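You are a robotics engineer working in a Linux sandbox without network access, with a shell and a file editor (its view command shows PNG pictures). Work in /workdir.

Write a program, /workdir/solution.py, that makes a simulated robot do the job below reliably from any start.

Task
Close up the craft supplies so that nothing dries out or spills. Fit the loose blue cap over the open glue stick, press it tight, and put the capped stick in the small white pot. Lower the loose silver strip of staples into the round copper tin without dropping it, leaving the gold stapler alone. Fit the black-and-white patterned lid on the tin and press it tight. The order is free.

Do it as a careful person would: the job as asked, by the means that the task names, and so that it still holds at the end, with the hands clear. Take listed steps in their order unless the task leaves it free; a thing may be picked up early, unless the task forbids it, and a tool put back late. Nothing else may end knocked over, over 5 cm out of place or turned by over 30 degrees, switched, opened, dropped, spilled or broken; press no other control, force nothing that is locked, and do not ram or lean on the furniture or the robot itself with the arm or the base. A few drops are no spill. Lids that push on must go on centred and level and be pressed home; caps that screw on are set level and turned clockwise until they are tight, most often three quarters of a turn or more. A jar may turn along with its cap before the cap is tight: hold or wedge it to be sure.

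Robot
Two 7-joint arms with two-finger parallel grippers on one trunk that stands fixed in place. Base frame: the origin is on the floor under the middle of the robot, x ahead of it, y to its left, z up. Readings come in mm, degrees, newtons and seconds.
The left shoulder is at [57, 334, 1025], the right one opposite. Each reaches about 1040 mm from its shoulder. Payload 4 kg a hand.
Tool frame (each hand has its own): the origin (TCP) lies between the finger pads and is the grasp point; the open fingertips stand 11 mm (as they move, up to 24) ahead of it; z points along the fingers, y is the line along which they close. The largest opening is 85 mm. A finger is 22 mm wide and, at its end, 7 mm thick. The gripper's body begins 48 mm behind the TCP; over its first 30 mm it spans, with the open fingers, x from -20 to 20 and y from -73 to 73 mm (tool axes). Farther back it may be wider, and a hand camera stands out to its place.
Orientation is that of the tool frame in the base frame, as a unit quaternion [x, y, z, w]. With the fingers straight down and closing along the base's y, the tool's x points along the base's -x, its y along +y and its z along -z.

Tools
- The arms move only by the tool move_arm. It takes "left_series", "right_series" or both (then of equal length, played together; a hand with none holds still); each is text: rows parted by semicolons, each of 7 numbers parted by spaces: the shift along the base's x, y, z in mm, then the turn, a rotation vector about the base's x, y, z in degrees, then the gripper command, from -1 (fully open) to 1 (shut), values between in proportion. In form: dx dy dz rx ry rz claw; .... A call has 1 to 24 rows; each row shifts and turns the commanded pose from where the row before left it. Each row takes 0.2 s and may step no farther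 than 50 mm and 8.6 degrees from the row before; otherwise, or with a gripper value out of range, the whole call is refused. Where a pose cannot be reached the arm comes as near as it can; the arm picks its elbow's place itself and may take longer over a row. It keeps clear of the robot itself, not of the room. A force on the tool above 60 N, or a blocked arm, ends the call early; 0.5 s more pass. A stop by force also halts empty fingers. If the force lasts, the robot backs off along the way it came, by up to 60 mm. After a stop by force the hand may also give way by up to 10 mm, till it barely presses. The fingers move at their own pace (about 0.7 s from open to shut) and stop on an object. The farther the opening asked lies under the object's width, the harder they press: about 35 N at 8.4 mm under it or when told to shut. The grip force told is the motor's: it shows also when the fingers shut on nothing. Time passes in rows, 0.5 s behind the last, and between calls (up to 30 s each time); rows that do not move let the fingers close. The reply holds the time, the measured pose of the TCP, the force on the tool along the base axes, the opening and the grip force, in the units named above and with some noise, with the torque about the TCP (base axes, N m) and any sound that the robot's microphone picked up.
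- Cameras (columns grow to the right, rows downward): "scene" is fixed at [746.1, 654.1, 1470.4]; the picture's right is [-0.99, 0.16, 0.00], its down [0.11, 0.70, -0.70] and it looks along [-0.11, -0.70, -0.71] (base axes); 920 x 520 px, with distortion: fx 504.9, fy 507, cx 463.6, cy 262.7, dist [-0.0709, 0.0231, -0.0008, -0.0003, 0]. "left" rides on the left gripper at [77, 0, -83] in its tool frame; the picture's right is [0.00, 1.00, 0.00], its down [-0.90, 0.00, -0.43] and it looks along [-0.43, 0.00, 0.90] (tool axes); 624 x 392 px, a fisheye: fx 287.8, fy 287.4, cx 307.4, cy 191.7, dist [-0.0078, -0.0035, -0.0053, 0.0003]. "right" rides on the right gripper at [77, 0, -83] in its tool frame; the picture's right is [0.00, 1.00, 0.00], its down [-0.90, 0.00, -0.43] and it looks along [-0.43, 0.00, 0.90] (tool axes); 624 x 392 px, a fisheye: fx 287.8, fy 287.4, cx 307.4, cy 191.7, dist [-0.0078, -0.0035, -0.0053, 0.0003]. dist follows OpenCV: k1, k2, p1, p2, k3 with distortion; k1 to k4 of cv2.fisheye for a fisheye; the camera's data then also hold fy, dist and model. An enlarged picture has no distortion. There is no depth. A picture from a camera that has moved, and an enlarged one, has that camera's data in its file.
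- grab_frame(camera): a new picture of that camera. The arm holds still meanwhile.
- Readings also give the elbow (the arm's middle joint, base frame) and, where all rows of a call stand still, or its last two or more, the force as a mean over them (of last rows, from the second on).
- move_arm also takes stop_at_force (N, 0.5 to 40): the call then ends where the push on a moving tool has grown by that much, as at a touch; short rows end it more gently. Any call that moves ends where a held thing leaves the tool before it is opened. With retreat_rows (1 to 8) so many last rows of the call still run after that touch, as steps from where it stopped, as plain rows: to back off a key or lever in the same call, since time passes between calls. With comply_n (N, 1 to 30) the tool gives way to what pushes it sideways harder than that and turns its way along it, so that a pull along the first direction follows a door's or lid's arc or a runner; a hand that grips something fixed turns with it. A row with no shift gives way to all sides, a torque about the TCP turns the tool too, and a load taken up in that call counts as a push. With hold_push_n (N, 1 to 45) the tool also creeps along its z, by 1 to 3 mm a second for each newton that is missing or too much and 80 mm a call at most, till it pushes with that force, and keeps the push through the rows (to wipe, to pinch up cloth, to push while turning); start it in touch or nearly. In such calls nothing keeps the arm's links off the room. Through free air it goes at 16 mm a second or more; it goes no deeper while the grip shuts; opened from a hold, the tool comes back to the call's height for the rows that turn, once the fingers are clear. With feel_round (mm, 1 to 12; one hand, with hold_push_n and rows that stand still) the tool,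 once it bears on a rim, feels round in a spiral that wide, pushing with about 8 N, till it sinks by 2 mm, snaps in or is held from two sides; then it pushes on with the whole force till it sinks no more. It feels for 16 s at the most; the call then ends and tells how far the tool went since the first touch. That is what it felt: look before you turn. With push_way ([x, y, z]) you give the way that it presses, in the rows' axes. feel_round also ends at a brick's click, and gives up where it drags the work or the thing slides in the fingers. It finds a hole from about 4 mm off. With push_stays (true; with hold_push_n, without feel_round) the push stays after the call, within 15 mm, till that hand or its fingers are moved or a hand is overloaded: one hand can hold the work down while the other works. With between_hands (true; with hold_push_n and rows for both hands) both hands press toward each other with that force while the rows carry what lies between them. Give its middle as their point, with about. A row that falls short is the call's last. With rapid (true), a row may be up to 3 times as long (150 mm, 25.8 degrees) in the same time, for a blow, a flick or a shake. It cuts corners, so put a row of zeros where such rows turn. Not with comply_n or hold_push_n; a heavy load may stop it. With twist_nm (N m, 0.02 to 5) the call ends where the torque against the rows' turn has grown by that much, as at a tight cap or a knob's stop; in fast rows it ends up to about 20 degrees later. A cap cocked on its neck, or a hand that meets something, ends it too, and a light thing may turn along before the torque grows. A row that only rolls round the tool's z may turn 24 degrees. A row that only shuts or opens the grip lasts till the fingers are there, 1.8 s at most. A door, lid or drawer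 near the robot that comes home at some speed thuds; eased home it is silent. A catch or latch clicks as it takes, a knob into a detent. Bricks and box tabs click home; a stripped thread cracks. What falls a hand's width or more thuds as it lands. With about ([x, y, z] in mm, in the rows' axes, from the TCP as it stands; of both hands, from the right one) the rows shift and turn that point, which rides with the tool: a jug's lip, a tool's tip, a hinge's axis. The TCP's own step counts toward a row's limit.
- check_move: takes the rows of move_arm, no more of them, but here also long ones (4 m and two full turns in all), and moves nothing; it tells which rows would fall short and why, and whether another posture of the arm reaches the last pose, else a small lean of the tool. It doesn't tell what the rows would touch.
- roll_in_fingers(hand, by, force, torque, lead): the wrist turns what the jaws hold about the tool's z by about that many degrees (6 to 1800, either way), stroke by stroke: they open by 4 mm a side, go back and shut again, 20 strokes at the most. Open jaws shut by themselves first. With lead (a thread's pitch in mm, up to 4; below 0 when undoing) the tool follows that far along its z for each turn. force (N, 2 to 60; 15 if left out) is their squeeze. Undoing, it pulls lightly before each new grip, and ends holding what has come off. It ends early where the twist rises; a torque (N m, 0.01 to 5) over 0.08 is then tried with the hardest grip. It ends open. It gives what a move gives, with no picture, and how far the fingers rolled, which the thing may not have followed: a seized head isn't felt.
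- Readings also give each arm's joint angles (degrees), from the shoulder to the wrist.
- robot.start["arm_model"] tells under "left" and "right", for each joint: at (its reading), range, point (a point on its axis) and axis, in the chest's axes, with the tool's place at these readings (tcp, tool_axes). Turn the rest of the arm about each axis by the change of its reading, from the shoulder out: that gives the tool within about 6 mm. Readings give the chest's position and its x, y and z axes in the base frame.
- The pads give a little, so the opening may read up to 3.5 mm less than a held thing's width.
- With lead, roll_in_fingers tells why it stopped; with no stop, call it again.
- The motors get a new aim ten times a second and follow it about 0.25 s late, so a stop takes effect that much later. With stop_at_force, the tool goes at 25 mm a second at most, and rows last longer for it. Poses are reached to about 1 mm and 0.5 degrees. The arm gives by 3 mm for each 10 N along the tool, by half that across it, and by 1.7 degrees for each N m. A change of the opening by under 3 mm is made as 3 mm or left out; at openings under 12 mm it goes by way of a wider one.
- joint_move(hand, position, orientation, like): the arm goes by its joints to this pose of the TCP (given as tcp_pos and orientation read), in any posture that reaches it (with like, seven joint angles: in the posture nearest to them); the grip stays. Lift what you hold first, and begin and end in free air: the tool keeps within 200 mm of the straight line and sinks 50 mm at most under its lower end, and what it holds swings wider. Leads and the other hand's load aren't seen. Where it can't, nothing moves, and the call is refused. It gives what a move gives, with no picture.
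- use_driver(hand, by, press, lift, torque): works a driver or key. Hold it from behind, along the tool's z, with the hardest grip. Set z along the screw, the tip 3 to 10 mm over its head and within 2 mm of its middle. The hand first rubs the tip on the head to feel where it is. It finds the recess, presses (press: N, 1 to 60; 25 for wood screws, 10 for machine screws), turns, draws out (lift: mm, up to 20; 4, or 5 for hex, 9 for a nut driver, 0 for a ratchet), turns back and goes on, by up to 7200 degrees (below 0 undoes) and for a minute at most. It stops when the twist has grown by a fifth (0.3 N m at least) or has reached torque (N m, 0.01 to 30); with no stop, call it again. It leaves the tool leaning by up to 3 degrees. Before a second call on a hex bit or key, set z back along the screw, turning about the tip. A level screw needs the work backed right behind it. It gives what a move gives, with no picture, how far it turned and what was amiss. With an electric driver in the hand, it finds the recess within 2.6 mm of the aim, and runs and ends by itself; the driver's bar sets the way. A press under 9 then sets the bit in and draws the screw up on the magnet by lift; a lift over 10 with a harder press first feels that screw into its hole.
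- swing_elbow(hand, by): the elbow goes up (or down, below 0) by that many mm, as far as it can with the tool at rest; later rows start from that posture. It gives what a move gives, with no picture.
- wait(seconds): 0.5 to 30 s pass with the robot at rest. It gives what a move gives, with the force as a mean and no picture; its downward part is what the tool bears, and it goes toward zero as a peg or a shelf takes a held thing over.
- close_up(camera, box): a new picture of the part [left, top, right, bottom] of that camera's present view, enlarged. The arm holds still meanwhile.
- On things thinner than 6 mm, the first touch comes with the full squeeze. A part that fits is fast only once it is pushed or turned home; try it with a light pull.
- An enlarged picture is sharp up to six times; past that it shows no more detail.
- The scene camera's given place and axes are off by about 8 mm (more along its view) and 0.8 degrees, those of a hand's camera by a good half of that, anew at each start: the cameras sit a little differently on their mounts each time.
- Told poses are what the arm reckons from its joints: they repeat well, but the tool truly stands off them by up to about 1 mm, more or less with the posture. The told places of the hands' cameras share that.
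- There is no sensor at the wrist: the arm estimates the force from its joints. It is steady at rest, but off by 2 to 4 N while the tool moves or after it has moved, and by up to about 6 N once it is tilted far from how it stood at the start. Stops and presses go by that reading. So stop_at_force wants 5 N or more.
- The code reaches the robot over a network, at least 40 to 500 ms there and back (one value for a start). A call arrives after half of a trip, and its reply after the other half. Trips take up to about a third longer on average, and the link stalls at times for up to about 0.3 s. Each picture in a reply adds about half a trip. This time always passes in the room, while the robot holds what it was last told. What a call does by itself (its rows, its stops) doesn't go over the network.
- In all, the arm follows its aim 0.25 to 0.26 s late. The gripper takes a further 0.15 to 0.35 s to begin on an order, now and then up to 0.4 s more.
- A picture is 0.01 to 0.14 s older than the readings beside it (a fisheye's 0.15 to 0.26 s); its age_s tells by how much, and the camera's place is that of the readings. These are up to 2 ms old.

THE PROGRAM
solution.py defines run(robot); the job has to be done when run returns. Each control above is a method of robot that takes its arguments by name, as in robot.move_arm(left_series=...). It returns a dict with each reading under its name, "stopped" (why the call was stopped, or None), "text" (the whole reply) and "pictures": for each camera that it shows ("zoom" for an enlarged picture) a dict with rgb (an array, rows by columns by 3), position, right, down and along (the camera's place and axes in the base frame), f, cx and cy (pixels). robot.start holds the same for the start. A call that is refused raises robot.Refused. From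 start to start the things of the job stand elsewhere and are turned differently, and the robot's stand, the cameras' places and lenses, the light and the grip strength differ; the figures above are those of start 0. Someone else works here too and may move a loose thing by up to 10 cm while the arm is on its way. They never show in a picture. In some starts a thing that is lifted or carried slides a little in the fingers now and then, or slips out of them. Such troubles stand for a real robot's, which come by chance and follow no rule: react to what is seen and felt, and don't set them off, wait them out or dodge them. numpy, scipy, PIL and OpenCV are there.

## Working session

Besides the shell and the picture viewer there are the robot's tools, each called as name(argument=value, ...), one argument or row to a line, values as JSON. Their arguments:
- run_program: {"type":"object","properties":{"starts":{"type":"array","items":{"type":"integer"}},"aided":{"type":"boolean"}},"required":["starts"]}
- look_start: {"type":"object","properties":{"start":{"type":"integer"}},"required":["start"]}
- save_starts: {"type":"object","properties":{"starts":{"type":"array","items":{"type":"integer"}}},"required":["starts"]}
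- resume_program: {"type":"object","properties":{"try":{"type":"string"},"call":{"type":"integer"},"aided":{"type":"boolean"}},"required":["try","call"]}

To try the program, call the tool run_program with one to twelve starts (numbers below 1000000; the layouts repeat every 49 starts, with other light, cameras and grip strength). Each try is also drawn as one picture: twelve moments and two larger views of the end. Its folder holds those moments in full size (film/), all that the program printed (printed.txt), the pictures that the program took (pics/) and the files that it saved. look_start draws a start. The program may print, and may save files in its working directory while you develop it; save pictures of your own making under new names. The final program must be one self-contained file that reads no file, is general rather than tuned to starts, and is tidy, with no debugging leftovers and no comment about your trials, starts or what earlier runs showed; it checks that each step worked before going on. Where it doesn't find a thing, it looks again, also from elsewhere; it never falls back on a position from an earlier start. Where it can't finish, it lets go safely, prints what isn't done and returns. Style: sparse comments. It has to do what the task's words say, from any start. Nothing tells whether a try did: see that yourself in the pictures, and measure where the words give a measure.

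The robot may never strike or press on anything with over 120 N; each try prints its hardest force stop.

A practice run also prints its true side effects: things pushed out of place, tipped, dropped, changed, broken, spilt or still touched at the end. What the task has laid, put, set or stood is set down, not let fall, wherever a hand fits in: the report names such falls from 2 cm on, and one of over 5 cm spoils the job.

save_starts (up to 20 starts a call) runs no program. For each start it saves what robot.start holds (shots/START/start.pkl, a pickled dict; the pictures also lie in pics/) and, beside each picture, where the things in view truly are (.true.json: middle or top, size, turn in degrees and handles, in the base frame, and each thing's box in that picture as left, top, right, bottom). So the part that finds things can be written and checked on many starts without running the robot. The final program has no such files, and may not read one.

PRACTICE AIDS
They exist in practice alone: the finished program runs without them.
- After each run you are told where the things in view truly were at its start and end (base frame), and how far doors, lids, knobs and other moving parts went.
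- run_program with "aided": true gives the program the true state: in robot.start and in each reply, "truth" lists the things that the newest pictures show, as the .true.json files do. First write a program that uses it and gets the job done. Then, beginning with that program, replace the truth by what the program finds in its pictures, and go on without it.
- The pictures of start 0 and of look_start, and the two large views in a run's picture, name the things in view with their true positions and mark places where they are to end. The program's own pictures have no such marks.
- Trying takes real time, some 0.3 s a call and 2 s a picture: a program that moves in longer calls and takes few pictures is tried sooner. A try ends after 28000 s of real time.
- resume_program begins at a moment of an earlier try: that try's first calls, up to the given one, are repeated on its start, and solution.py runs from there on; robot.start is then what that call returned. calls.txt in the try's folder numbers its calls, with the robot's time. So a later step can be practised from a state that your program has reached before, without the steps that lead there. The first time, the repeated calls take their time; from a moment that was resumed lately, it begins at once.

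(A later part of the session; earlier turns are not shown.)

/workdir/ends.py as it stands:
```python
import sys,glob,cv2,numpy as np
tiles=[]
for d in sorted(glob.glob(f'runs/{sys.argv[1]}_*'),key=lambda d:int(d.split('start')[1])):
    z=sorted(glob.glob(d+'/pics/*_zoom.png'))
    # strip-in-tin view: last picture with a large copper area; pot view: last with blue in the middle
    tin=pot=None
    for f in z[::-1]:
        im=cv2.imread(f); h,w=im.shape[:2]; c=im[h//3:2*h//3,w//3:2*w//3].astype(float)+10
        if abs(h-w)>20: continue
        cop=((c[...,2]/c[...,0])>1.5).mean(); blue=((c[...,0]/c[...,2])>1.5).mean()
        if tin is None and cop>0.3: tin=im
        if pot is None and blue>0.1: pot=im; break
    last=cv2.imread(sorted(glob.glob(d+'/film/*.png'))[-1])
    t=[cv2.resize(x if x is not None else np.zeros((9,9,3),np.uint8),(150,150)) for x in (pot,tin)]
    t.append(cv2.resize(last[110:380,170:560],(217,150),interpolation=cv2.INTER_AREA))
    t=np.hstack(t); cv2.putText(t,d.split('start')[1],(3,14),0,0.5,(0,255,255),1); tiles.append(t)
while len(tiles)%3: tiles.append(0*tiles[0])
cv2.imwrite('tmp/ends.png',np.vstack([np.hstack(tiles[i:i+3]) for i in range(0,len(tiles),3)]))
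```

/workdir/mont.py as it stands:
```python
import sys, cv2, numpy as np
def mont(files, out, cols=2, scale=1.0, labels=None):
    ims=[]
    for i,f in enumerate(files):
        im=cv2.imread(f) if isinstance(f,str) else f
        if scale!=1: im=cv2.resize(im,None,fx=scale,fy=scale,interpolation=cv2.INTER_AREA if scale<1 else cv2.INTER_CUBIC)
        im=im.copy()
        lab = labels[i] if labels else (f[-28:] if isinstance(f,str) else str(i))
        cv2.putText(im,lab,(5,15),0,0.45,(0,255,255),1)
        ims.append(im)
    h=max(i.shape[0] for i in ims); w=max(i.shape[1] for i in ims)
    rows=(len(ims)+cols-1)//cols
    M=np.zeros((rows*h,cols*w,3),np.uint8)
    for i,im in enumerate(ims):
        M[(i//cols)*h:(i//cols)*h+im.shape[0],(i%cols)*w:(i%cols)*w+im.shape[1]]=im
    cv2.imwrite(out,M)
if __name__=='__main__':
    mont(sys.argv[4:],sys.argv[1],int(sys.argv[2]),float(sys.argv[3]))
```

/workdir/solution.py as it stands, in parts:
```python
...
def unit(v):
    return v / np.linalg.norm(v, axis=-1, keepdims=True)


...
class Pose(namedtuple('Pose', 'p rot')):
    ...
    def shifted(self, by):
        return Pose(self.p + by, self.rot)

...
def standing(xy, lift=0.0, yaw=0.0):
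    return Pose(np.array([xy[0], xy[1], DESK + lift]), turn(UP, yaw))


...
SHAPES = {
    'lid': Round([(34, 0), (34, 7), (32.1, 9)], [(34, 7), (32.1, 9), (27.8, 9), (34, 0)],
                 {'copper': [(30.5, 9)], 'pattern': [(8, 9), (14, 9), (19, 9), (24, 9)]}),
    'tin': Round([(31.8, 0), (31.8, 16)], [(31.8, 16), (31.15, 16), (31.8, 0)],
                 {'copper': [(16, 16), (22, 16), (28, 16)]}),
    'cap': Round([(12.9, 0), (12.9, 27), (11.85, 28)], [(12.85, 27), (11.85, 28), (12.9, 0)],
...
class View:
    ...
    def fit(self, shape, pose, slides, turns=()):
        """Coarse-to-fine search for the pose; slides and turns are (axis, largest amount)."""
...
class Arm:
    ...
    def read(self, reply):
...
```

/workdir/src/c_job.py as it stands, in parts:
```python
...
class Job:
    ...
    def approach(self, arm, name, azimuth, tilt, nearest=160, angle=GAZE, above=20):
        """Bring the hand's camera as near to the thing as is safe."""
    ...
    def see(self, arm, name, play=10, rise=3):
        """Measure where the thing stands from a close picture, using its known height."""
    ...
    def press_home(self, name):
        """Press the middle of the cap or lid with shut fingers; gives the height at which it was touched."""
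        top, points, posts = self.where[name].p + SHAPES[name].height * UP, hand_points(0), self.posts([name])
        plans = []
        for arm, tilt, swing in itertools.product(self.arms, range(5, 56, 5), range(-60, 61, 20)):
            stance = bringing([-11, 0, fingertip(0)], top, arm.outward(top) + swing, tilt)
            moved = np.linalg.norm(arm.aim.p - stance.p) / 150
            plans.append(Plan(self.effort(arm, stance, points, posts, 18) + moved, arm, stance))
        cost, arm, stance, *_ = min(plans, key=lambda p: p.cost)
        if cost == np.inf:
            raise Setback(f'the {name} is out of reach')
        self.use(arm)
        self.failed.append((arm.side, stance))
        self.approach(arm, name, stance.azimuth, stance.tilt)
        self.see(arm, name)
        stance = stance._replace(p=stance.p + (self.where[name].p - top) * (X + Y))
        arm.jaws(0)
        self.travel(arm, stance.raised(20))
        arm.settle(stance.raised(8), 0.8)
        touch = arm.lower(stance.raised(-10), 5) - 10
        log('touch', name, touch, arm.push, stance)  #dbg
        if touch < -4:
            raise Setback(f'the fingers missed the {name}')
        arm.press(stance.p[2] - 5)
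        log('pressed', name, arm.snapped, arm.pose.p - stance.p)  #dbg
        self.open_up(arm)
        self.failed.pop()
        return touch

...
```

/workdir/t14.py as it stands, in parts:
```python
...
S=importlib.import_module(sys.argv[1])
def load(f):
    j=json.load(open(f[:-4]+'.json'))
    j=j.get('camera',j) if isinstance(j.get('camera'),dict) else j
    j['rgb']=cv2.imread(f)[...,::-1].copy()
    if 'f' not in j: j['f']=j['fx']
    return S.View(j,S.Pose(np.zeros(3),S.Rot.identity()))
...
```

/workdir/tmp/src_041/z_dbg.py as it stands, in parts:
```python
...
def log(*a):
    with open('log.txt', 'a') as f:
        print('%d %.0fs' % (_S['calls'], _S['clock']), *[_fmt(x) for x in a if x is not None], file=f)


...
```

resume_program(
  try="052_start548457",
  call=454,
  aided=true,
)

```text
start 548457: the program ran to its end; ended at 637 s after 0 calls; force stops 0; side effects: none; picture: runs/054_start548457/film.png
truly, at the start (base frame, mm): glue stick middle [807.0, 57.0, 790.0], turned 172.0 degrees; white cup top [822.0, 153.0, 754.0], turned 167.0 degrees; staple strip middle [784.0, -3.0, 753.0], turned 85.0 degrees; copper tin top [907.0, 279.0, 751.0], turned 64.0 degrees; round copper tin middle [907.0, 279.0, 758.0], turned 64.0 degrees
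truly, at the end (base frame, mm): glue stick middle [821.0, 152.0, 794.0], turned 180.0 degrees; white cup top [822.0, 153.0, 754.0], turned 167.0 degrees; copper tin top [912.0, 279.0, 751.0], turned 66.0 degrees; round copper tin middle [912.0, 279.0, 758.0], turned 66.0 degrees; glue cap middle [821.0, 152.0, 833.0], turned -65.0 degrees; small white pot middle [822.0, 153.0, 785.0], turned 167.0 degrees; patterned tin lid middle [909.0, 279.0, 769.0], turned -88.0 degrees; curl of backing paper middle [1016.0, 162.0, 753.0], its own corners [[1045.0, 172.0, 750.0], [997.0, 135.0, 750.0], [997.0, 135.0, 756.0], [1045.0, 172.0, 756.0]], 77% lying open; pen cap middle [949.0, 440.0, 756.0], turned -88.0 degrees; bead page marker middle [1042.0, 79.0, 755.0], turned to 0.4 degrees (shut -100.0, open 100.0); black journal pen middle [947.0, 494.0, 755.0], turned -88.0 degrees; bead page marker middle [1043.0, 62.0, 755.0], turned to 0.4 degrees (shut -100.0, open 100.0); torn length of washi tape middle [1124.0, 106.0, 767.0], its own corners [[1131.0, 136.0, 755.0], [1149.0, 115.0, 755.0], [1148.0, 115.0, 778.0], [1131.0, 136.0, 778.0]], 19% lying open; vintage label tape roll middle [1126.0, 108.0, 767.0], turned -88.0 degrees; meadow sticker photo middle [1016.0, 523.0, 751.0], turned -90.0 degrees; wide lime tape roll middle [1131.0, 391.0, 766.0], turned 67.0 degrees
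truly, parts that move: bead page marker turns from -100 (shut) to 100 (open) degrees: 0.4 at the start, 0.4 to 0.4 on the way, 0.4 at the end; bead page marker turns from -100 (shut) to 100 (open) degrees: 0.4 at the start, 0.4 to 0.4 on the way, 0.4 at the end
[781.3, 242.4, 881.9] [-1.5, 0.0, 0.0] []
{'name': 'round copper tin', 'centre': [912.0, 279.0, 758.0], 'yaw': 66.0, 'tilt': 0, 'foot_top_z': [750.0, 766.0]}
{'name': 'patterned tin lid', 'centre': [909.0, 279.0, 769.0], 'yaw': -88.0, 'tilt': 6, 'foot_top_z': [761.0, 777.0]}
```

resume_program(
  try="052_start548457",
  call=474,
  aided=true,
)

```text
start 548457: the program ran to its end; ended at 660 s after 0 calls; force stops 0; side effects: none; picture: runs/055_start548457/film.png
truly, at the start (base frame, mm): glue stick middle [807.0, 57.0, 790.0], turned 172.0 degrees; white cup top [822.0, 153.0, 754.0], turned 167.0 degrees; staple strip middle [784.0, -3.0, 753.0], turned 85.0 degrees; copper tin top [907.0, 279.0, 751.0], turned 64.0 degrees; round copper tin middle [907.0, 279.0, 758.0], turned 64.0 degrees
truly, at the end (base frame, mm): glue stick middle [821.0, 152.0, 794.0], turned 180.0 degrees; white cup top [822.0, 153.0, 754.0], turned 167.0 degrees; copper tin top [908.0, 279.0, 751.0], turned 64.0 degrees; patterned tin lid middle [908.0, 279.0, 765.0], turned -88.0 degrees; glue cap middle [821.0, 152.0, 833.0], turned -65.0 degrees; small white pot middle [822.0, 153.0, 785.0], turned 167.0 degrees; curl of backing paper middle [1016.0, 162.0, 753.0], its own corners [[1045.0, 172.0, 750.0], [997.0, 135.0, 750.0], [997.0, 135.0, 756.0], [1045.0, 172.0, 756.0]], 77% lying open; pen cap middle [949.0, 440.0, 756.0], turned -88.0 degrees; black journal pen middle [947.0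, 494.0, 755.0], turned -88.0 degrees; bead page marker middle [1042.0, 79.0, 755.0], turned to 0.4 degrees (shut -100.0, open 100.0); wide lime tape roll middle [1131.0, 391.0, 766.0], turned 67.0 degrees; bead page marker middle [1043.0, 62.0, 755.0], turned to 0.4 degrees (shut -100.0, open 100.0); meadow sticker photo middle [1016.0, 523.0, 751.0], turned -90.0 degrees; torn length of washi tape middle [1124.0, 106.0, 767.0], its own corners [[1131.0, 136.0, 755.0], [1149.0, 115.0, 755.0], [1148.0, 115.0, 778.0], [1131.0, 136.0, 778.0]], 19% lying open; vintage label tape roll middle [1126.0, 108.0, 767.0], turned -88.0 degrees; squared page middle [1155.0, 129.0, 754.0], turned to 180.0 degrees (shut 0.0, open 180.0)
truly, parts that move: bead page marker turns from -100 (shut) to 100 (open) degrees: 0.4 at the start, 0.4 to 0.4 on the way, 0.4 at the end; bead page marker turns from -100 (shut) to 100 (open) degrees: 0.4 at the start, 0.4 to 0.4 on the way, 0.4 at the end; squared page turns from 0 (shut) to 180 (open) degrees: 180 at the start, 180 to 180 on the way, 180 at the end
[905.9, 278.8, 904.0] [-3.6, -0.8, -1.5] []
{'name': 'round copper tin', 'centre': [908.0, 279.0, 758.0], 'yaw': 64.0, 'tilt': 0, 'foot_top_z': [750.0, 766.0]}
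{'name': 'patterned tin lid', 'centre': [908.0, 279.0, 765.0], 'yaw': -88.0, 'tilt': 0, 'foot_top_z': [761.0, 770.0]}
```

```bash
cd /workdir && cp tmp/final_052.py solution.py
```

```text
(no output)
```

```bash
cd /workdir && python3 - <<'EOF'
p='src/c_job.py'
s=open(p).read()
a="""        self.approach(arm, name, stance.azimuth, stance.tilt)
        self.see(arm, name)
        stance = stance._replace(p=stance.p + (self.where[name].p - top) * (X + Y))"""
b="""        self.approach(arm, name, stance.azimuth, stance.tilt)
        self.see(arm, name, rise=SHAPES[name].radius / 3)  # a loose cover may sit cocked
        stance = stance._replace(p=stance.p + (self.where[name].p - top) * (X + Y))"""
assert s.count(a)==1
open(p,'w').write(s.replace(a,b))
EOF
python3 build.py final && diff tmp/final_052.py solution.py; cp solution.py tmp/final_056.py
cat > t15.py <<'EOF'
import sys; sys.argv=['x','final_056']
from t14 import *
import t14
def sweep(f):
    v=load(f); sh=S.SHAPES['closed tin']
    h,w=v.log.shape[:2]; r=v.ray((w/2,h/2)); p=v.camera.p+r*(750+0.8*sh.height-v.camera.p[2])/r[2]
    ray=S.unit(p-v.camera.p)
    best=v.fit(sh,S.standing(p),[(S.X,14),(S.Y,14),(ray,14)]).pose
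    ray=S.unit(best.p+sh.height*S.UP-v.camera.p)
    return [[round(v.fit(sh,best.shifted(d*ray+[1.5,-1,0]),[(S.X,10),(S.Y,10),(ray,rise)]).score,2) for d in (-9,-6,-3,0,3,6,9)] for rise in (3,34/3)]
if __name__=='__main__':
    for n in (280,378,475): print(n,*sweep(f'runs/052_start548457/pics/{n}_zoom.png'))
    ds=[d for k in ('043','044','052') for d in glob.glob(f'runs/{k}_*') if glob.glob(d+'/pics/*_zoom.png')]
    r=sorted(Pool(4).map(last,ds),key=lambda x:x[0])
    print(len(r),np.percentile([x[0] for x in r],[0,5,10,25,50,90]))
EOF
python3 t15.py
```

```text
1186 lines
1083c1083
<         self.see(arm, name)
---
>         self.see(arm, name, rise=SHAPES[name].radius / 3)  # a loose cover may sit cocked
280 [0.58, 0.58, 0.65, 0.65, 0.64, 0.58, 0.37] [0.65, 0.64, 0.65, 0.65, 0.65, 0.65, 0.65]
378 [0.55, 0.6, 0.64, 0.64, 0.65, 0.55, 0.47] [0.65, 0.64, 0.64, 0.64, 0.64, 0.64, 0.64]
475 [0.52, 0.63, 0.64, 0.64, 0.65, 0.56, 0.51] [0.64, 0.64, 0.64, 0.64, 0.65, 0.64, 0.64]
36 [0.67  0.695 0.705 0.75  0.865 0.93 ]
```

```bash
cd /workdir && cmp solution.py tmp/final_056.py && grep -nE "#dbg|truth|open\(|imwrite|pickle" solution.py; echo checked
```

```text
checked
```

run_program(
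  starts=[548457,555613,154600,514362,548721,39049,673070,204175,230820,410321,176950,32254],
)

```text
start 548457: the program ran to its end; ended at 347 s after 271 calls; force stops 0; side effects: none; picture: runs/056_start548457/film.png
truly, at the start (base frame, mm): glue stick middle [807.0, 57.0, 790.0], turned 172.0 degrees; white cup top [822.0, 153.0, 754.0], turned 167.0 degrees; staple strip middle [784.0, -3.0, 753.0], turned 85.0 degrees; copper tin top [907.0, 279.0, 751.0], turned 64.0 degrees; round copper tin middle [907.0, 279.0, 758.0], turned 64.0 degrees
truly, at the end (base frame, mm): glue stick middle [822.0, 152.0, 794.0], turned 180.0 degrees; white cup top [822.0, 153.0, 754.0], turned 167.0 degrees; copper tin top [910.0, 278.0, 751.0], turned 68.0 degrees; round copper tin middle [910.0, 278.0, 758.0], turned 68.0 degrees
truly, parts that move: bead page marker turns from -100 (shut) to 100 (open) degrees: 0.4 at the start, 0.4 to 0.4 on the way, 0.4 at the end; bead page marker turns from -100 (shut) to 100 (open) degrees: 0.4 at the start, 0.4 to 0.4 on the way, 0.4 at the end; squared page turns from 0 (shut) to 180 (open) degrees: 180 at the start, 180 to 180 on the way, 180 at the end; journal front cover turns from 0 (shut) to 180 (open) degrees: 180 at the start, 180 to 180 on the way, 180 at the end
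Done: cap the glue stick and put it in the pot.
Done: put the staples in the tin and close it.

start 555613: the program ran to its end; ended at 407 s after 265 calls; force stops 0; side effects: none; picture: runs/056_start555613/film.png
truly, at the start (base frame, mm): glue stick middle [644.0, -17.0, 790.0], turned 153.0 degrees; white cup top [832.0, -22.0, 754.0], turned -76.0 degrees; staple strip middle [773.0, 229.0, 753.0], turned 164.0 degrees; copper tin top [701.0, 508.0, 751.0], turned 116.0 degrees; round copper tin middle [701.0, 508.0, 758.0], turned 116.0 degrees; patterned tin lid middle [660.0, 268.0, 754.0], turned -90.0 degrees
truly, at the end (base frame, mm): glue stick middle [832.0, -23.0, 794.0], turned 146.0 degrees; white cup top [832.0, -22.0, 754.0], turned -76.0 degrees; staple strip middle [703.0, 507.0, 757.0], turned -164.0 degrees; copper tin top [703.0, 508.0, 751.0], turned 117.0 degrees; round copper tin middle [703.0, 508.0, 758.0], turned 117.0 degrees; patterned tin lid middle [703.0, 508.0, 765.0], turned -69.0 degrees
truly, parts that move: bead page marker turns from -100 (shut) to 100 (open) degrees: 0.4 at the start, 0.4 to 0.4 on the way, 0.4 at the end; bead page marker turns from -100 (shut) to 100 (open) degrees: 0.4 at the start, 0.4 to 0.4 on the way, 0.4 at the end; bead page marker turns from -100 (shut) to 100 (open) degrees: 0.4 at the start, 0.4 to 0.4 on the way, 0.4 at the end; journal front cover turns from 0 (shut) to 180 (open) degrees: 180 at the start, 180 to 180 on the way, 180 at the end; squared page turns from 0 (shut) to 180 (open) degrees: 180 at the start, 180 to 180 on the way, 180 at the end
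Done: cap the glue stick and put it in the pot.
Done: put the staples in the tin and close it.

start 154600: the program ran to its end; ended at 351 s after 261 calls; force stops 0; side effects: none; picture: runs/056_start154600/film.png
truly, at the start (base frame, mm): glue stick middle [652.0, 12.0, 790.0], turned -71.0 degrees; white cup top [846.0, 11.0, 754.0], turned 176.0 degrees; staple strip middle [819.0, -127.0, 753.0], turned 122.0 degrees; copper tin top [720.0, 202.0, 751.0], turned -7.0 degrees; round copper tin middle [720.0, 202.0, 758.0], turned -7.0 degrees
truly, at the end (base frame, mm): glue stick middle [846.0, 10.0, 794.0], turned -65.0 degrees; white cup top [846.0, 11.0, 754.0], turned 176.0 degrees; copper tin top [722.0, 201.0, 751.0], turned -7.0 degrees; round copper tin middle [722.0, 201.0, 758.0], turned -7.0 degrees; patterned tin lid middle [722.0, 201.0, 765.0], turned -82.0 degrees
truly, parts that move: bead page marker turns from -100 (shut) to 100 (open) degrees: 0.4 at the start, 0.4 to 0.4 on the way, 0.4 at the end; bead page marker turns from -100 (shut) to 100 (open) degrees: 0.4 at the start, 0.4 to 0.4 on the way, 0.4 at the end; squared page turns from 0 (shut) to 180 (open) degrees: 180 at the start, 180 to 180 on the way, 180 at the end; journal front cover turns from 0 (shut) to 180 (open) degrees: 180 at the start, 180 to 180 on the way, 180 at the end; checked page turns from 0 (shut) to 180 (open) degrees: -0 at the start, -0 to -0 on the way, -0 at the end
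Done: cap the glue stick and put it in the pot.
Done: put the staples in the tin and close it.

start 514362: the program ran to its end; ended at 431 s after 265 calls; force stops 0; side effects: none; picture: runs/056_start514362/film.png
truly, at the start (base frame, mm): glue stick middle [640.0, -208.0, 790.0], turned -31.0 degrees; white cup top [805.0, -95.0, 754.0], turned 45.0 degrees; staple strip middle [712.0, 171.0, 753.0], turned -65.0 degrees; copper tin top [840.0, 174.0, 751.0], turned 148.0 degrees; round copper tin middle [840.0, 174.0, 758.0], turned 148.0 degrees; patterned tin lid middle [717.0, 90.0, 754.0], turned -90.0 degrees
truly, at the end (base frame, mm): glue stick middle [805.0, -98.0, 794.0], turned -24.0 degrees; white cup top [805.0, -95.0, 754.0], turned 45.0 degrees; staple strip middle [841.0, 174.0, 757.0], turned -12.0 degrees; copper tin top [841.0, 172.0, 751.0], turned 147.0 degrees; round copper tin middle [841.0, 172.0, 758.0], turned 147.0 degrees
truly, parts that move: bead page marker turns from -100 (shut) to 100 (open) degrees: 0.4 at the start, 0.4 to 0.4 on the way, 0.4 at the end; bead page marker turns from -100 (shut) to 100 (open) degrees: 0.4 at the start, 0.4 to 0.4 on the way, 0.4 at the end; squared page turns from 0 (shut) to 180 (open) degrees: 180 at the start, 180 to 180 on the way, 180 at the end; journal front cover turns from 0 (shut) to 180 (open) degrees: 180 at the start, 180 to 180 on the way, 180 at the end; bead page marker turns from -100 (shut) to 100 (open) degrees: 0.4 at the start, 0.4 to 0.4 on the way, 0.4 at the end
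Done: cap the glue stick and put it in the pot.
Done: put the staples in the tin and close it.

start 548721: the program ran to its end; ended at 444 s after 292 calls; force stops 0; side effects: none; picture: runs/056_start548721/film.png
truly, at the start (base frame, mm): glue stick middle [848.0, -12.0, 790.0], turned 178.0 degrees; white cup top [772.0, 22.0, 754.0], turned 20.0 degrees; staple strip middle [649.0, -61.0, 753.0], turned 152.0 degrees; copper tin top [633.0, 94.0, 751.0], turned -126.0 degrees; round copper tin middle [633.0, 94.0, 758.0], turned -126.0 degrees; patterned tin lid middle [660.0, 222.0, 754.0], turned -90.0 degrees
truly, at the end (base frame, mm): glue stick middle [771.0, 21.0, 794.0], turned -177.0 degrees; white cup top [772.0, 22.0, 754.0], turned 20.0 degrees; staple strip middle [635.0, 94.0, 757.0], turned 159.0 degrees; copper tin top [635.0, 95.0, 751.0], turned -124.0 degrees; round copper tin middle [635.0, 95.0, 758.0], turned -124.0 degrees
truly, parts that move: bead page marker turns from -100 (shut) to 100 (open) degrees: 0.4 at the start, 0.4 to 0.4 on the way, 0.4 at the end; bead page marker turns from -100 (shut) to 100 (open) degrees: 0.4 at the start, 0.4 to 0.4 on the way, 0.4 at the end; checked page turns from 0 (shut) to 180 (open) degrees: -0 at the start, -0 to -0 on the way, -0 at the end; tea-stained page turns from 0 (shut) to 180 (open) degrees: -0 at the start, -0 to -0 on the way, -0 at the end; bead page marker turns from -100 (shut) to 100 (open) degrees: 0.4 at the start, 0.4 to 0.4 on the way, 0.4 at the end
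Done: cap the glue stick and put it in the pot.
the strip is not where it was
Done: put the staples in the tin and close it.

start 39049: the program ran to its end; ended at 372 s after 266 calls; force stops 0; side effects: none; picture: runs/056_start39049/film.png
truly, at the start (base frame, mm): glue stick middle [744.0, -346.0, 790.0], turned 141.0 degrees; white cup top [738.0, -27.0, 754.0], turned -130.0 degrees; staple strip middle [803.0, -118.0, 753.0], turned -107.0 degrees; copper tin top [628.0, -43.0, 751.0], turned 176.0 degrees; round copper tin middle [628.0, -43.0, 758.0], turned 176.0 degrees; patterned tin lid middle [660.0, 100.0, 754.0], turned -90.0 degrees
truly, at the end (base frame, mm): glue stick middle [737.0, -28.0, 794.0], turned 167.0 degrees; white cup top [738.0, -27.0, 754.0], turned -130.0 degrees; staple strip middle [628.0, -45.0, 757.0], turned -154.0 degrees; copper tin top [629.0, -44.0, 751.0], turned 177.0 degrees; round copper tin middle [629.0, -44.0, 758.0], turned 177.0 degrees
truly, parts that move: bead page marker turns from -100 (shut) to 100 (open) degrees: 0.4 at the start, 0.4 to 0.4 on the way, 0.4 at the end; squared page turns from 0 (shut) to 180 (open) degrees: 180 at the start, 180 to 180 on the way, 180 at the end; journal front cover turns from 0 (shut) to 180 (open) degrees: 180 at the start, 180 to 180 on the way, 180 at the end
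Done: cap the glue stick and put it in the pot.
Done: put the staples in the tin and close it.

start 673070: the program ran to its end; ended at 349 s after 274 calls; force stops 0; side effects: none; picture: runs/056_start673070/film.png
truly, at the start (base frame, mm): glue stick middle [737.0, 159.0, 790.0], turned -169.0 degrees; white cup top [714.0, -6.0, 754.0], turned 40.0 degrees; staple strip middle [855.0, 311.0, 753.0], turned -33.0 degrees; copper tin top [763.0, 301.0, 751.0], turned 29.0 degrees; round copper tin middle [763.0, 301.0, 758.0], turned 29.0 degrees
truly, at the end (base frame, mm): glue stick middle [714.0, -5.0, 794.0], turned 178.0 degrees; white cup top [714.0, -6.0, 754.0], turned 40.0 degrees; staple strip middle [805.0, 220.0, 757.0], turned -7.0 degrees; copper tin top [805.0, 221.0, 751.0], turned 31.0 degrees; round copper tin middle [805.0, 221.0, 758.0], turned 31.0 degrees
truly, parts that move: bead page marker turns from -100 (shut) to 100 (open) degrees: 0.4 at the start, 0.4 to 0.4 on the way, 0.4 at the end; squared page turns from 0 (shut) to 180 (open) degrees: 180 at the start, 180 to 180 on the way, 180 at the end; journal front cover turns from 0 (shut) to 180 (open) degrees: 180 at the start, 180 to 180 on the way, 180 at the end; bead page marker turns from -100 (shut) to 100 (open) degrees: 0.4 at the start, 0.4 to 0.4 on the way, 0.4 at the end; bead page marker turns from -100 (shut) to 100 (open) degrees: 0.4 at the start, 0.4 to 0.4 on the way, 0.4 at the end
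Done: cap the glue stick and put it in the pot.
Done: put the staples in the tin and close it.

start 204175: the program ran to its end; ended at 347 s after 256 calls; force stops 0; side effects: none; picture: runs/056_start204175/film.png
truly, at the start (base frame, mm): glue stick middle [563.0, 85.0, 790.0], turned -57.0 degrees; white cup top [768.0, 144.0, 754.0], turned -43.0 degrees; staple strip middle [613.0, 128.0, 753.0], turned -101.0 degrees; copper tin top [629.0, 540.0, 751.0], turned 177.0 degrees; round copper tin middle [629.0, 540.0, 758.0], turned 177.0 degrees; patterned tin lid middle [610.0, 325.0, 754.0], turned -90.0 degrees
truly, at the end (base frame, mm): glue stick middle [768.0, 146.0, 794.0], turned -45.0 degrees; white cup top [768.0, 144.0, 754.0], turned -43.0 degrees; staple strip middle [632.0, 540.0, 757.0], turned 21.0 degrees; copper tin top [631.0, 540.0, 751.0], turned 178.0 degrees; round copper tin middle [631.0, 540.0, 758.0], turned 178.0 degrees; patterned tin lid middle [631.0, 540.0, 765.0], turned -70.0 degrees
truly, parts that move: bead page marker turns from -100 (shut) to 100 (open) degrees: 0.4 at the start, 0.4 to 0.4 on the way, 0.4 at the end; bead page marker turns from -100 (shut) to 100 (open) degrees: 0.4 at the start, 0.4 to 0.4 on the way, 0.4 at the end; bead page marker turns from -100 (shut) to 100 (open) degrees: 0.4 at the start, 0.4 to 0.4 on the way, 0.4 at the end; squared page turns from 0 (shut) to 180 (open) degrees: 180 at the start, 180 to 180 on the way, 180 at the end; journal front cover turns from 0 (shut) to 180 (open) degrees: 180 at the start, 180 to 180 on the way, 180 at the end
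Done: cap the glue stick and put it in the pot.
Done: put the staples in the tin and close it.

start 230820: the program ran to its end; ended at 480 s after 344 calls; force stops 0; side effects: none; picture: runs/056_start230820/film.png
truly, at the start (base frame, mm): glue stick middle [820.0, -19.0, 790.0], turned -134.0 degrees; white cup top [657.0, 41.0, 754.0], turned -62.0 degrees; staple strip middle [786.0, 93.0, 753.0], turned -161.0 degrees; copper tin top [776.0, 158.0, 751.0], turned -100.0 degrees; round copper tin middle [776.0, 158.0, 758.0], turned -100.0 degrees; patterned tin lid middle [660.0, 277.0, 754.0], turned -90.0 degrees; small white pot middle [657.0, 41.0, 785.0], turned -62.0 degrees
truly, at the end (base frame, mm): glue stick middle [655.0, 40.0, 794.0], turned -123.0 degrees; white cup top [657.0, 41.0, 754.0], turned -62.0 degrees; copper tin top [781.0, 155.0, 751.0], turned -100.0 degrees; round copper tin middle [781.0, 155.0, 758.0], turned -100.0 degrees
truly, parts that move: bead page marker turns from -100 (shut) to 100 (open) degrees: 0.4 at the start, 0.4 to 0.4 on the way, 0.4 at the end; bead page marker turns from -100 (shut) to 100 (open) degrees: 0.4 at the start, 0.4 to 0.4 on the way, 0.4 at the end; bead page marker turns from -100 (shut) to 100 (open) degrees: 0.4 at the start, 0.4 to 0.4 on the way, 0.4 at the end; checked page turns from 0 (shut) to 180 (open) degrees: -0 at the start, -0 to -0 on the way, -0 at the end; squared page turns from 0 (shut) to 180 (open) degrees: 180 at the start, 180 to 180 on the way, 180 at the end; journal front cover turns from 0 (shut) to 180 (open) degrees: 180 at the start, 180 to 180 on the way, 180 at the end
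Done: cap the glue stick and put it in the pot.
Done: put the staples in the tin and close it.

start 410321: the program ran to its end; ended at 370 s after 264 calls; force stops 0; side effects: none; picture: runs/056_start410321/film.png
truly, at the start (base frame, mm): glue stick middle [793.0, -315.0, 790.0], turned -7.0 degrees; staple strip middle [787.0, -19.0, 753.0], turned 94.0 degrees; copper tin top [850.0, 251.0, 751.0], turned -84.0 degrees; round copper tin middle [850.0, 251.0, 758.0], turned -84.0 degrees; small white pot middle [688.0, -67.0, 785.0], turned -87.0 degrees; patterned tin lid middle [762.0, 140.0, 754.0], turned -90.0 degrees
truly, at the end (base frame, mm): glue stick middle [688.0, -67.0, 794.0], turned 14.0 degrees; white cup top [688.0, -67.0, 754.0], turned -87.0 degrees; staple strip middle [853.0, 248.0, 757.0], turned 175.0 degrees; copper tin top [852.0, 249.0, 751.0], turned -84.0 degrees; round copper tin middle [852.0, 249.0, 758.0], turned -84.0 degrees
truly, parts that move: bead page marker turns from -100 (shut) to 100 (open) degrees: 0.4 at the start, 0.4 to 0.4 on the way, 0.4 at the end; bead page marker turns from -100 (shut) to 100 (open) degrees: 0.4 at the start, 0.4 to 0.4 on the way, 0.4 at the end; squared page turns from 0 (shut) to 180 (open) degrees: 180 at the start, 180 to 180 on the way, 180 at the end; journal front cover turns from 0 (shut) to 180 (open) degrees: 180 at the start, 180 to 180 on the way, 180 at the end; checked page turns from 0 (shut) to 180 (open) degrees: -0 at the start, -0 to -0 on the way, -0 at the end; bead page marker turns from -100 (shut) to 100 (open) degrees: 0.4 at the start, 0.4 to 0.4 on the way, 0.4 at the end
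Done: cap the glue stick and put it in the pot.
Done: put the staples in the tin and close it.

start 176950: the program ran to its end; ended at 401 s after 290 calls; force stops 0; side effects: none; picture: runs/056_start176950/film.png
truly, at the start (base frame, mm): glue stick middle [693.0, -99.0, 790.0], turned 83.0 degrees; white cup top [646.0, 157.0, 754.0], turned -115.0 degrees; staple strip middle [752.0, 386.0, 753.0], turned -133.0 degrees; copper tin top [783.0, 263.0, 751.0], turned 68.0 degrees; round copper tin middle [783.0, 263.0, 758.0], turned 68.0 degrees; small white pot middle [646.0, 157.0, 785.0], turned -115.0 degrees; patterned tin lid middle [660.0, 275.0, 754.0], turned -90.0 degrees
truly, at the end (base frame, mm): glue stick middle [645.0, 157.0, 794.0], turned 103.0 degrees; white cup top [646.0, 157.0, 754.0], turned -115.0 degrees; staple strip middle [784.0, 261.0, 757.0], turned 172.0 degrees; copper tin top [785.0, 262.0, 751.0], turned 68.0 degrees; round copper tin middle [785.0, 262.0, 758.0], turned 68.0 degrees; glue cap middle [645.0, 157.0, 833.0], turned -64.0 degrees; small white pot middle [646.0, 157.0, 785.0], turned -115.0 degrees
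truly, parts that move: bead page marker turns from -100 (shut) to 100 (open) degrees: 0.4 at the start, 0.4 to 0.4 on the way, 0.4 at the end; bead page marker turns from -100 (shut) to 100 (open) degrees: 0.4 at the start, 0.4 to 0.4 on the way, 0.4 at the end; bead page marker turns from -100 (shut) to 100 (open) degrees: 0.4 at the start, 0.4 to 0.4 on the way, 0.4 at the end; journal front cover turns from 0 (shut) to 180 (open) degrees: 180 at the start, 180 to 180 on the way, 180 at the end; squared page turns from 0 (shut) to 180 (open) degrees: 180 at the start, 180 to 180 on the way, 180 at the end
Done: cap the glue stick and put it in the pot.
the strip is not where it was
Done: put the staples in the tin and close it.

start 32254: the program ran to its end; ended at 330 s after 266 calls; force stops 0; side effects: none; picture: runs/056_start32254/film.png
truly, at the start (base frame, mm): glue stick middle [598.0, 82.0, 790.0], turned -4.0 degrees; white cup top [650.0, -52.0, 754.0], turned 95.0 degrees; staple strip middle [634.0, 200.0, 753.0], turned 4.0 degrees; copper tin top [621.0, 471.0, 751.0], turned -120.0 degrees; round copper tin middle [621.0, 471.0, 758.0], turned -120.0 degrees; small white pot middle [650.0, -52.0, 785.0], turned 95.0 degrees; patterned tin lid middle [610.0, 264.0, 754.0], turned -90.0 degrees
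truly, at the end (base frame, mm): glue stick middle [649.0, -52.0, 794.0], turned -16.0 degrees; white cup top [650.0, -52.0, 754.0], turned 95.0 degrees; staple strip middle [622.0, 470.0, 757.0], turned 13.0 degrees; copper tin top [623.0, 470.0, 751.0], turned -121.0 degrees; round copper tin middle [623.0, 470.0, 758.0], turned -121.0 degrees; patterned tin lid middle [623.0, 470.0, 765.0], turned -70.0 degrees
truly, parts that move: bead page marker turns from -100 (shut) to 100 (open) degrees: 0.4 at the start, 0.4 to 0.4 on the way, 0.4 at the end; bead page marker turns from -100 (shut) to 100 (open) degrees: 0.4 at the start, 0.4 to 0.4 on the way, 0.4 at the end; squared page turns from 0 (shut) to 180 (open) degrees: 180 at the start, 180 to 180 on the way, 180 at the end; journal front cover turns from 0 (shut) to 180 (open) degrees: 180 at the start, 180 to 180 on the way, 180 at the end
Done: cap the glue stick and put it in the pot.
Done: put the staples in the tin and close it.
```

```bash
cd /workdir && cmp solution.py tmp/final_056.py && python3 ends.py 056 && python3 - <<'EOF'
import glob,cv2
from mont import mont
ims,lab=[],[]
z=sorted(glob.glob('runs/056_start230820/pics/*_zoom.png'))[-18:]
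for f in z:
    ims.append(cv2.resize(cv2.imread(f),(170,170),interpolation=cv2.INTER_AREA)); lab.append(f.split('/')[-1][:3])
mont(ims,'tmp/a.png',9,1,lab)
fs=sorted(glob.glob('runs/056_start673070/film/*.png'))
mont([cv2.resize(cv2.imread(f),(255,150),interpolation=cv2.INTER_AREA) for f in fs],'tmp/b.png',6,1,[f.split('/')[-1] for f in fs])
import numpy as np
cv2.imwrite('tmp/m.png',np.vstack([cv2.imread('tmp/a.png'),cv2.imread('tmp/b.png')]))
EOF
grep close_up runs/056_start230820/calls.txt | tail -18 | cut -d' ' -f1 | tr '\n' ' '
```

```text
187 191 199 201 205 208 212 217 226 230 241 266 293 297 302 311 315 325 
```

View /workdir/tmp/ends.png

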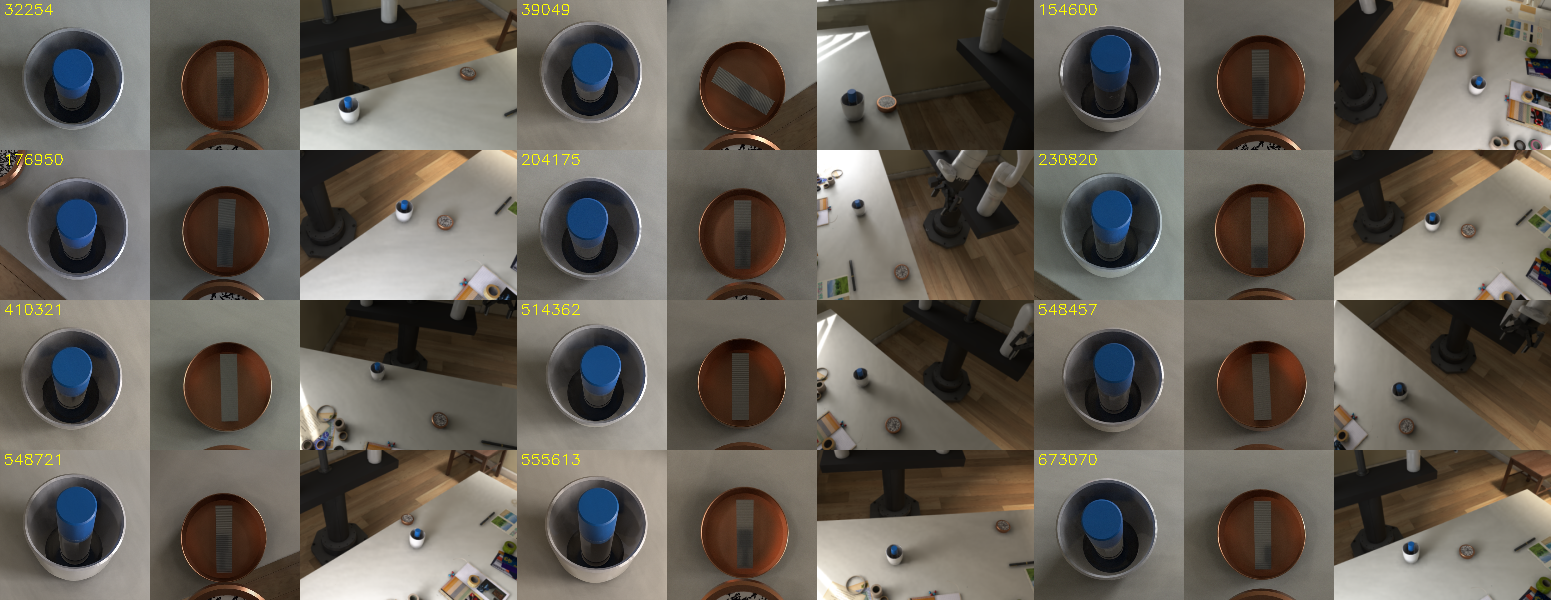

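View /workdir/tmp/m.png

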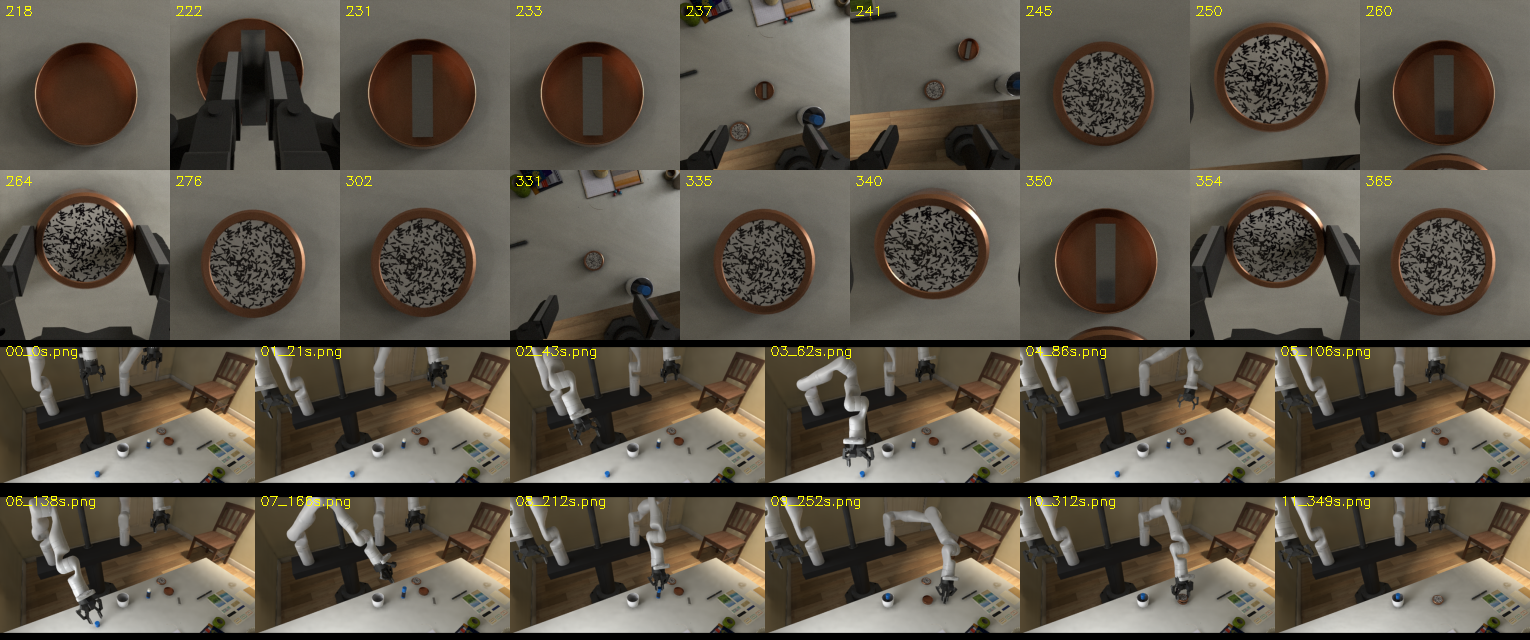

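```bash
cd /workdir && cat > solution.py <<'EOF'
def run(robot):
    s = robot.start
    for t in s.get('truth') or robot.grab_frame(camera='left').get('truth') or []:
        if any(k in t['name'] for k in ('strip', 'tin lid', 'round copper tin')):
            print({k: v for k, v in t.items() if k not in ('box', 'size')})
EOF
```

```text
(no output)
```

resume_program(
  try="056_start230820",
  call=241,
  aided=true,
)

```text
start 230820: the program ran to its end; ended at 352 s after 0 calls; force stops 0; side effects: none; picture: runs/057_start230820/film.png
truly, at the start (base frame, mm): glue stick middle [820.0, -19.0, 790.0], turned -134.0 degrees; white cup top [657.0, 41.0, 754.0], turned -62.0 degrees; staple strip middle [786.0, 93.0, 753.0], turned -161.0 degrees; copper tin top [776.0, 158.0, 751.0], turned -100.0 degrees; round copper tin middle [776.0, 158.0, 758.0], turned -100.0 degrees; patterned tin lid middle [660.0, 277.0, 754.0], turned -90.0 degrees; small white pot middle [657.0, 41.0, 785.0], turned -62.0 degrees
truly, at the end (base frame, mm): glue stick middle [655.0, 40.0, 794.0], turned -123.0 degrees; white cup top [657.0, 41.0, 754.0], turned -62.0 degrees; copper tin top [779.0, 155.0, 751.0], turned -100.0 degrees; round copper tin middle [779.0, 155.0, 758.0], turned -100.0 degrees; patterned tin lid middle [777.0, 158.0, 769.0], turned -102.0 degrees; glue cap middle [655.0, 40.0, 833.0], turned -62.0 degrees; small white pot middle [657.0, 41.0, 785.0], turned -62.0 degrees; curl of backing paper middle [966.0, 112.0, 753.0], its own corners [[995.0, 122.0, 750.0], [947.0, 85.0, 750.0], [947.0, 85.0, 756.0], [995.0, 122.0, 756.0]], 77% lying open; pen cap middle [899.0, 390.0, 756.0], turned -88.0 degrees; bead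 page marker middle [992.0, 29.0, 755.0], turned to 0.4 degrees (shut -100.0, open 100.0); bead page marker middle [993.0, 12.0, 755.0], turned to 0.4 degrees (shut -100.0, open 100.0); black journal pen middle [897.0, 444.0, 755.0], turned -88.0 degrees; torn length of washi tape middle [1074.0, 56.0, 767.0], its own corners [[1081.0, 86.0, 755.0], [1098.0, 65.0, 755.0], [1098.0, 65.0, 778.0], [1081.0, 86.0, 778.0]], 19% lying open; vintage label tape roll middle [1076.0, 58.0, 767.0], turned -88.0 degrees; meadow sticker photo middle [966.0, 473.0, 751.0], turned -90.0 degrees; wide lime tape roll middle [1081.0, 341.0, 766.0], turned 67.0 degrees
truly, parts that move: bead page marker turns from -100 (shut) to 100 (open) degrees: 0.4 at the start, 0.4 to 0.4 on the way, 0.4 at the end; bead page marker turns from -100 (shut) to 100 (open) degrees: 0.4 at the start, 0.4 to 0.4 on the way, 0.4 at the end; bead page marker turns from -100 (shut) to 100 (open) degrees: 0.4 at the start, 0.4 to 0.4 on the way, 0.4 at the end; checked page turns from 0 (shut) to 180 (open) degrees: -0 at the start, -0 to -0 on the way, -0 at the end; squared page turns from 0 (shut) to 180 (open) degrees: 180 at the start, 180 to 180 on the way, 180 at the end; journal front cover turns from 0 (shut) to 180 (open) degrees: 180 at the start, 180 to 180 on the way, 180 at the end
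{'name': 'staple strip', 'centre': [779.0, 155.0, 757.0], 'yaw': 166.0, 'tilt': 0, 'foot_top_z': [754.0, 760.0]}
{'name': 'round copper tin', 'centre': [779.0, 155.0, 758.0], 'yaw': -100.0, 'tilt': 0, 'foot_top_z': [750.0, 766.0]}
{'name': 'patterned tin lid', 'centre': [777.0, 158.0, 769.0], 'yaw': -102.0, 'tilt': 8, 'foot_top_z': [758.0, 781.0]}
```

resume_program(
  try="056_start230820",
  call=342,
  aided=true,
)

```text
start 230820: the program ran to its end; ended at 475 s after 0 calls; force stops 0; side effects: none; picture: runs/058_start230820/film.png
truly, at the start (base frame, mm): glue stick middle [820.0, -19.0, 790.0], turned -134.0 degrees; white cup top [657.0, 41.0, 754.0], turned -62.0 degrees; staple strip middle [786.0, 93.0, 753.0], turned -161.0 degrees; copper tin top [776.0, 158.0, 751.0], turned -100.0 degrees; round copper tin middle [776.0, 158.0, 758.0], turned -100.0 degrees; patterned tin lid middle [660.0, 277.0, 754.0], turned -90.0 degrees; small white pot middle [657.0, 41.0, 785.0], turned -62.0 degrees
truly, at the end (base frame, mm): glue stick middle [655.0, 40.0, 794.0], turned -123.0 degrees; white cup top [657.0, 41.0, 754.0], turned -62.0 degrees; copper tin top [781.0, 155.0, 751.0], turned -100.0 degrees; round copper tin middle [781.0, 155.0, 758.0], turned -100.0 degrees; patterned tin lid middle [781.0, 155.0, 765.0], turned -101.0 degrees; glue cap middle [655.0, 40.0, 833.0], turned -62.0 degrees; small white pot middle [657.0, 41.0, 785.0], turned -62.0 degrees; curl of backing paper middle [966.0, 112.0, 753.0], its own corners [[995.0, 122.0, 750.0], [947.0, 85.0, 750.0], [947.0, 85.0, 756.0], [995.0, 122.0, 756.0]], 77% lying open; bead page marker middle [992.0, 29.0, 755.0], turned to 0.4 degrees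 (shut -100.0, open 100.0); bead page marker middle [993.0, 12.0, 755.0], turned to 0.4 degrees (shut -100.0, open 100.0); pen cap middle [899.0, 390.0, 756.0], turned -88.0 degrees; torn length of washi tape middle [1074.0, 56.0, 767.0], its own corners [[1081.0, 86.0, 755.0], [1098.0, 65.0, 755.0], [1098.0, 65.0, 778.0], [1081.0, 86.0, 778.0]], 19% lying open; vintage label tape roll middle [1076.0, 58.0, 767.0], turned -88.0 degrees; black journal pen middle [897.0, 444.0, 755.0], turned -88.0 degrees; squared page middle [1105.0, 79.0, 754.0], turned to 180.0 degrees (shut 0.0, open 180.0); journal front cover middle [1105.0, 80.0, 752.0], turned to 180.0 degrees (shut 0.0, open 180.0)
truly, parts that move: bead page marker turns from -100 (shut) to 100 (open) degrees: 0.4 at the start, 0.4 to 0.4 on the way, 0.4 at the end; bead page marker turns from -100 (shut) to 100 (open) degrees: 0.4 at the start, 0.4 to 0.4 on the way, 0.4 at the end; squared page turns from 0 (shut) to 180 (open) degrees: 180 at the start, 180 to 180 on the way, 180 at the end; journal front cover turns from 0 (shut) to 180 (open) degrees: 180 at the start, 180 to 180 on the way, 180 at the end
{'name': 'round copper tin', 'centre': [781.0, 155.0, 758.0], 'yaw': -100.0, 'tilt': 0, 'foot_top_z': [750.0, 766.0]}
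{'name': 'patterned tin lid', 'centre': [781.0, 155.0, 765.0], 'yaw': -101.0, 'tilt': 0, 'foot_top_z': [761.0, 770.0]}
```

```bash
cd /workdir && cp tmp/final_056.py solution.py && cmp solution.py runs/056_start32254/solution.py && python3 -m py_compile solution.py && wc -l solution.py
```

```text
1186 solution.py
```

```bash
cd /workdir && cmp solution.py tmp/final_056.py && cmp solution.py runs/056_start32254/solution.py && python3 -m py_compile solution.py && echo "solution.py is the tested build"
```

```text
solution.py is the tested build
```

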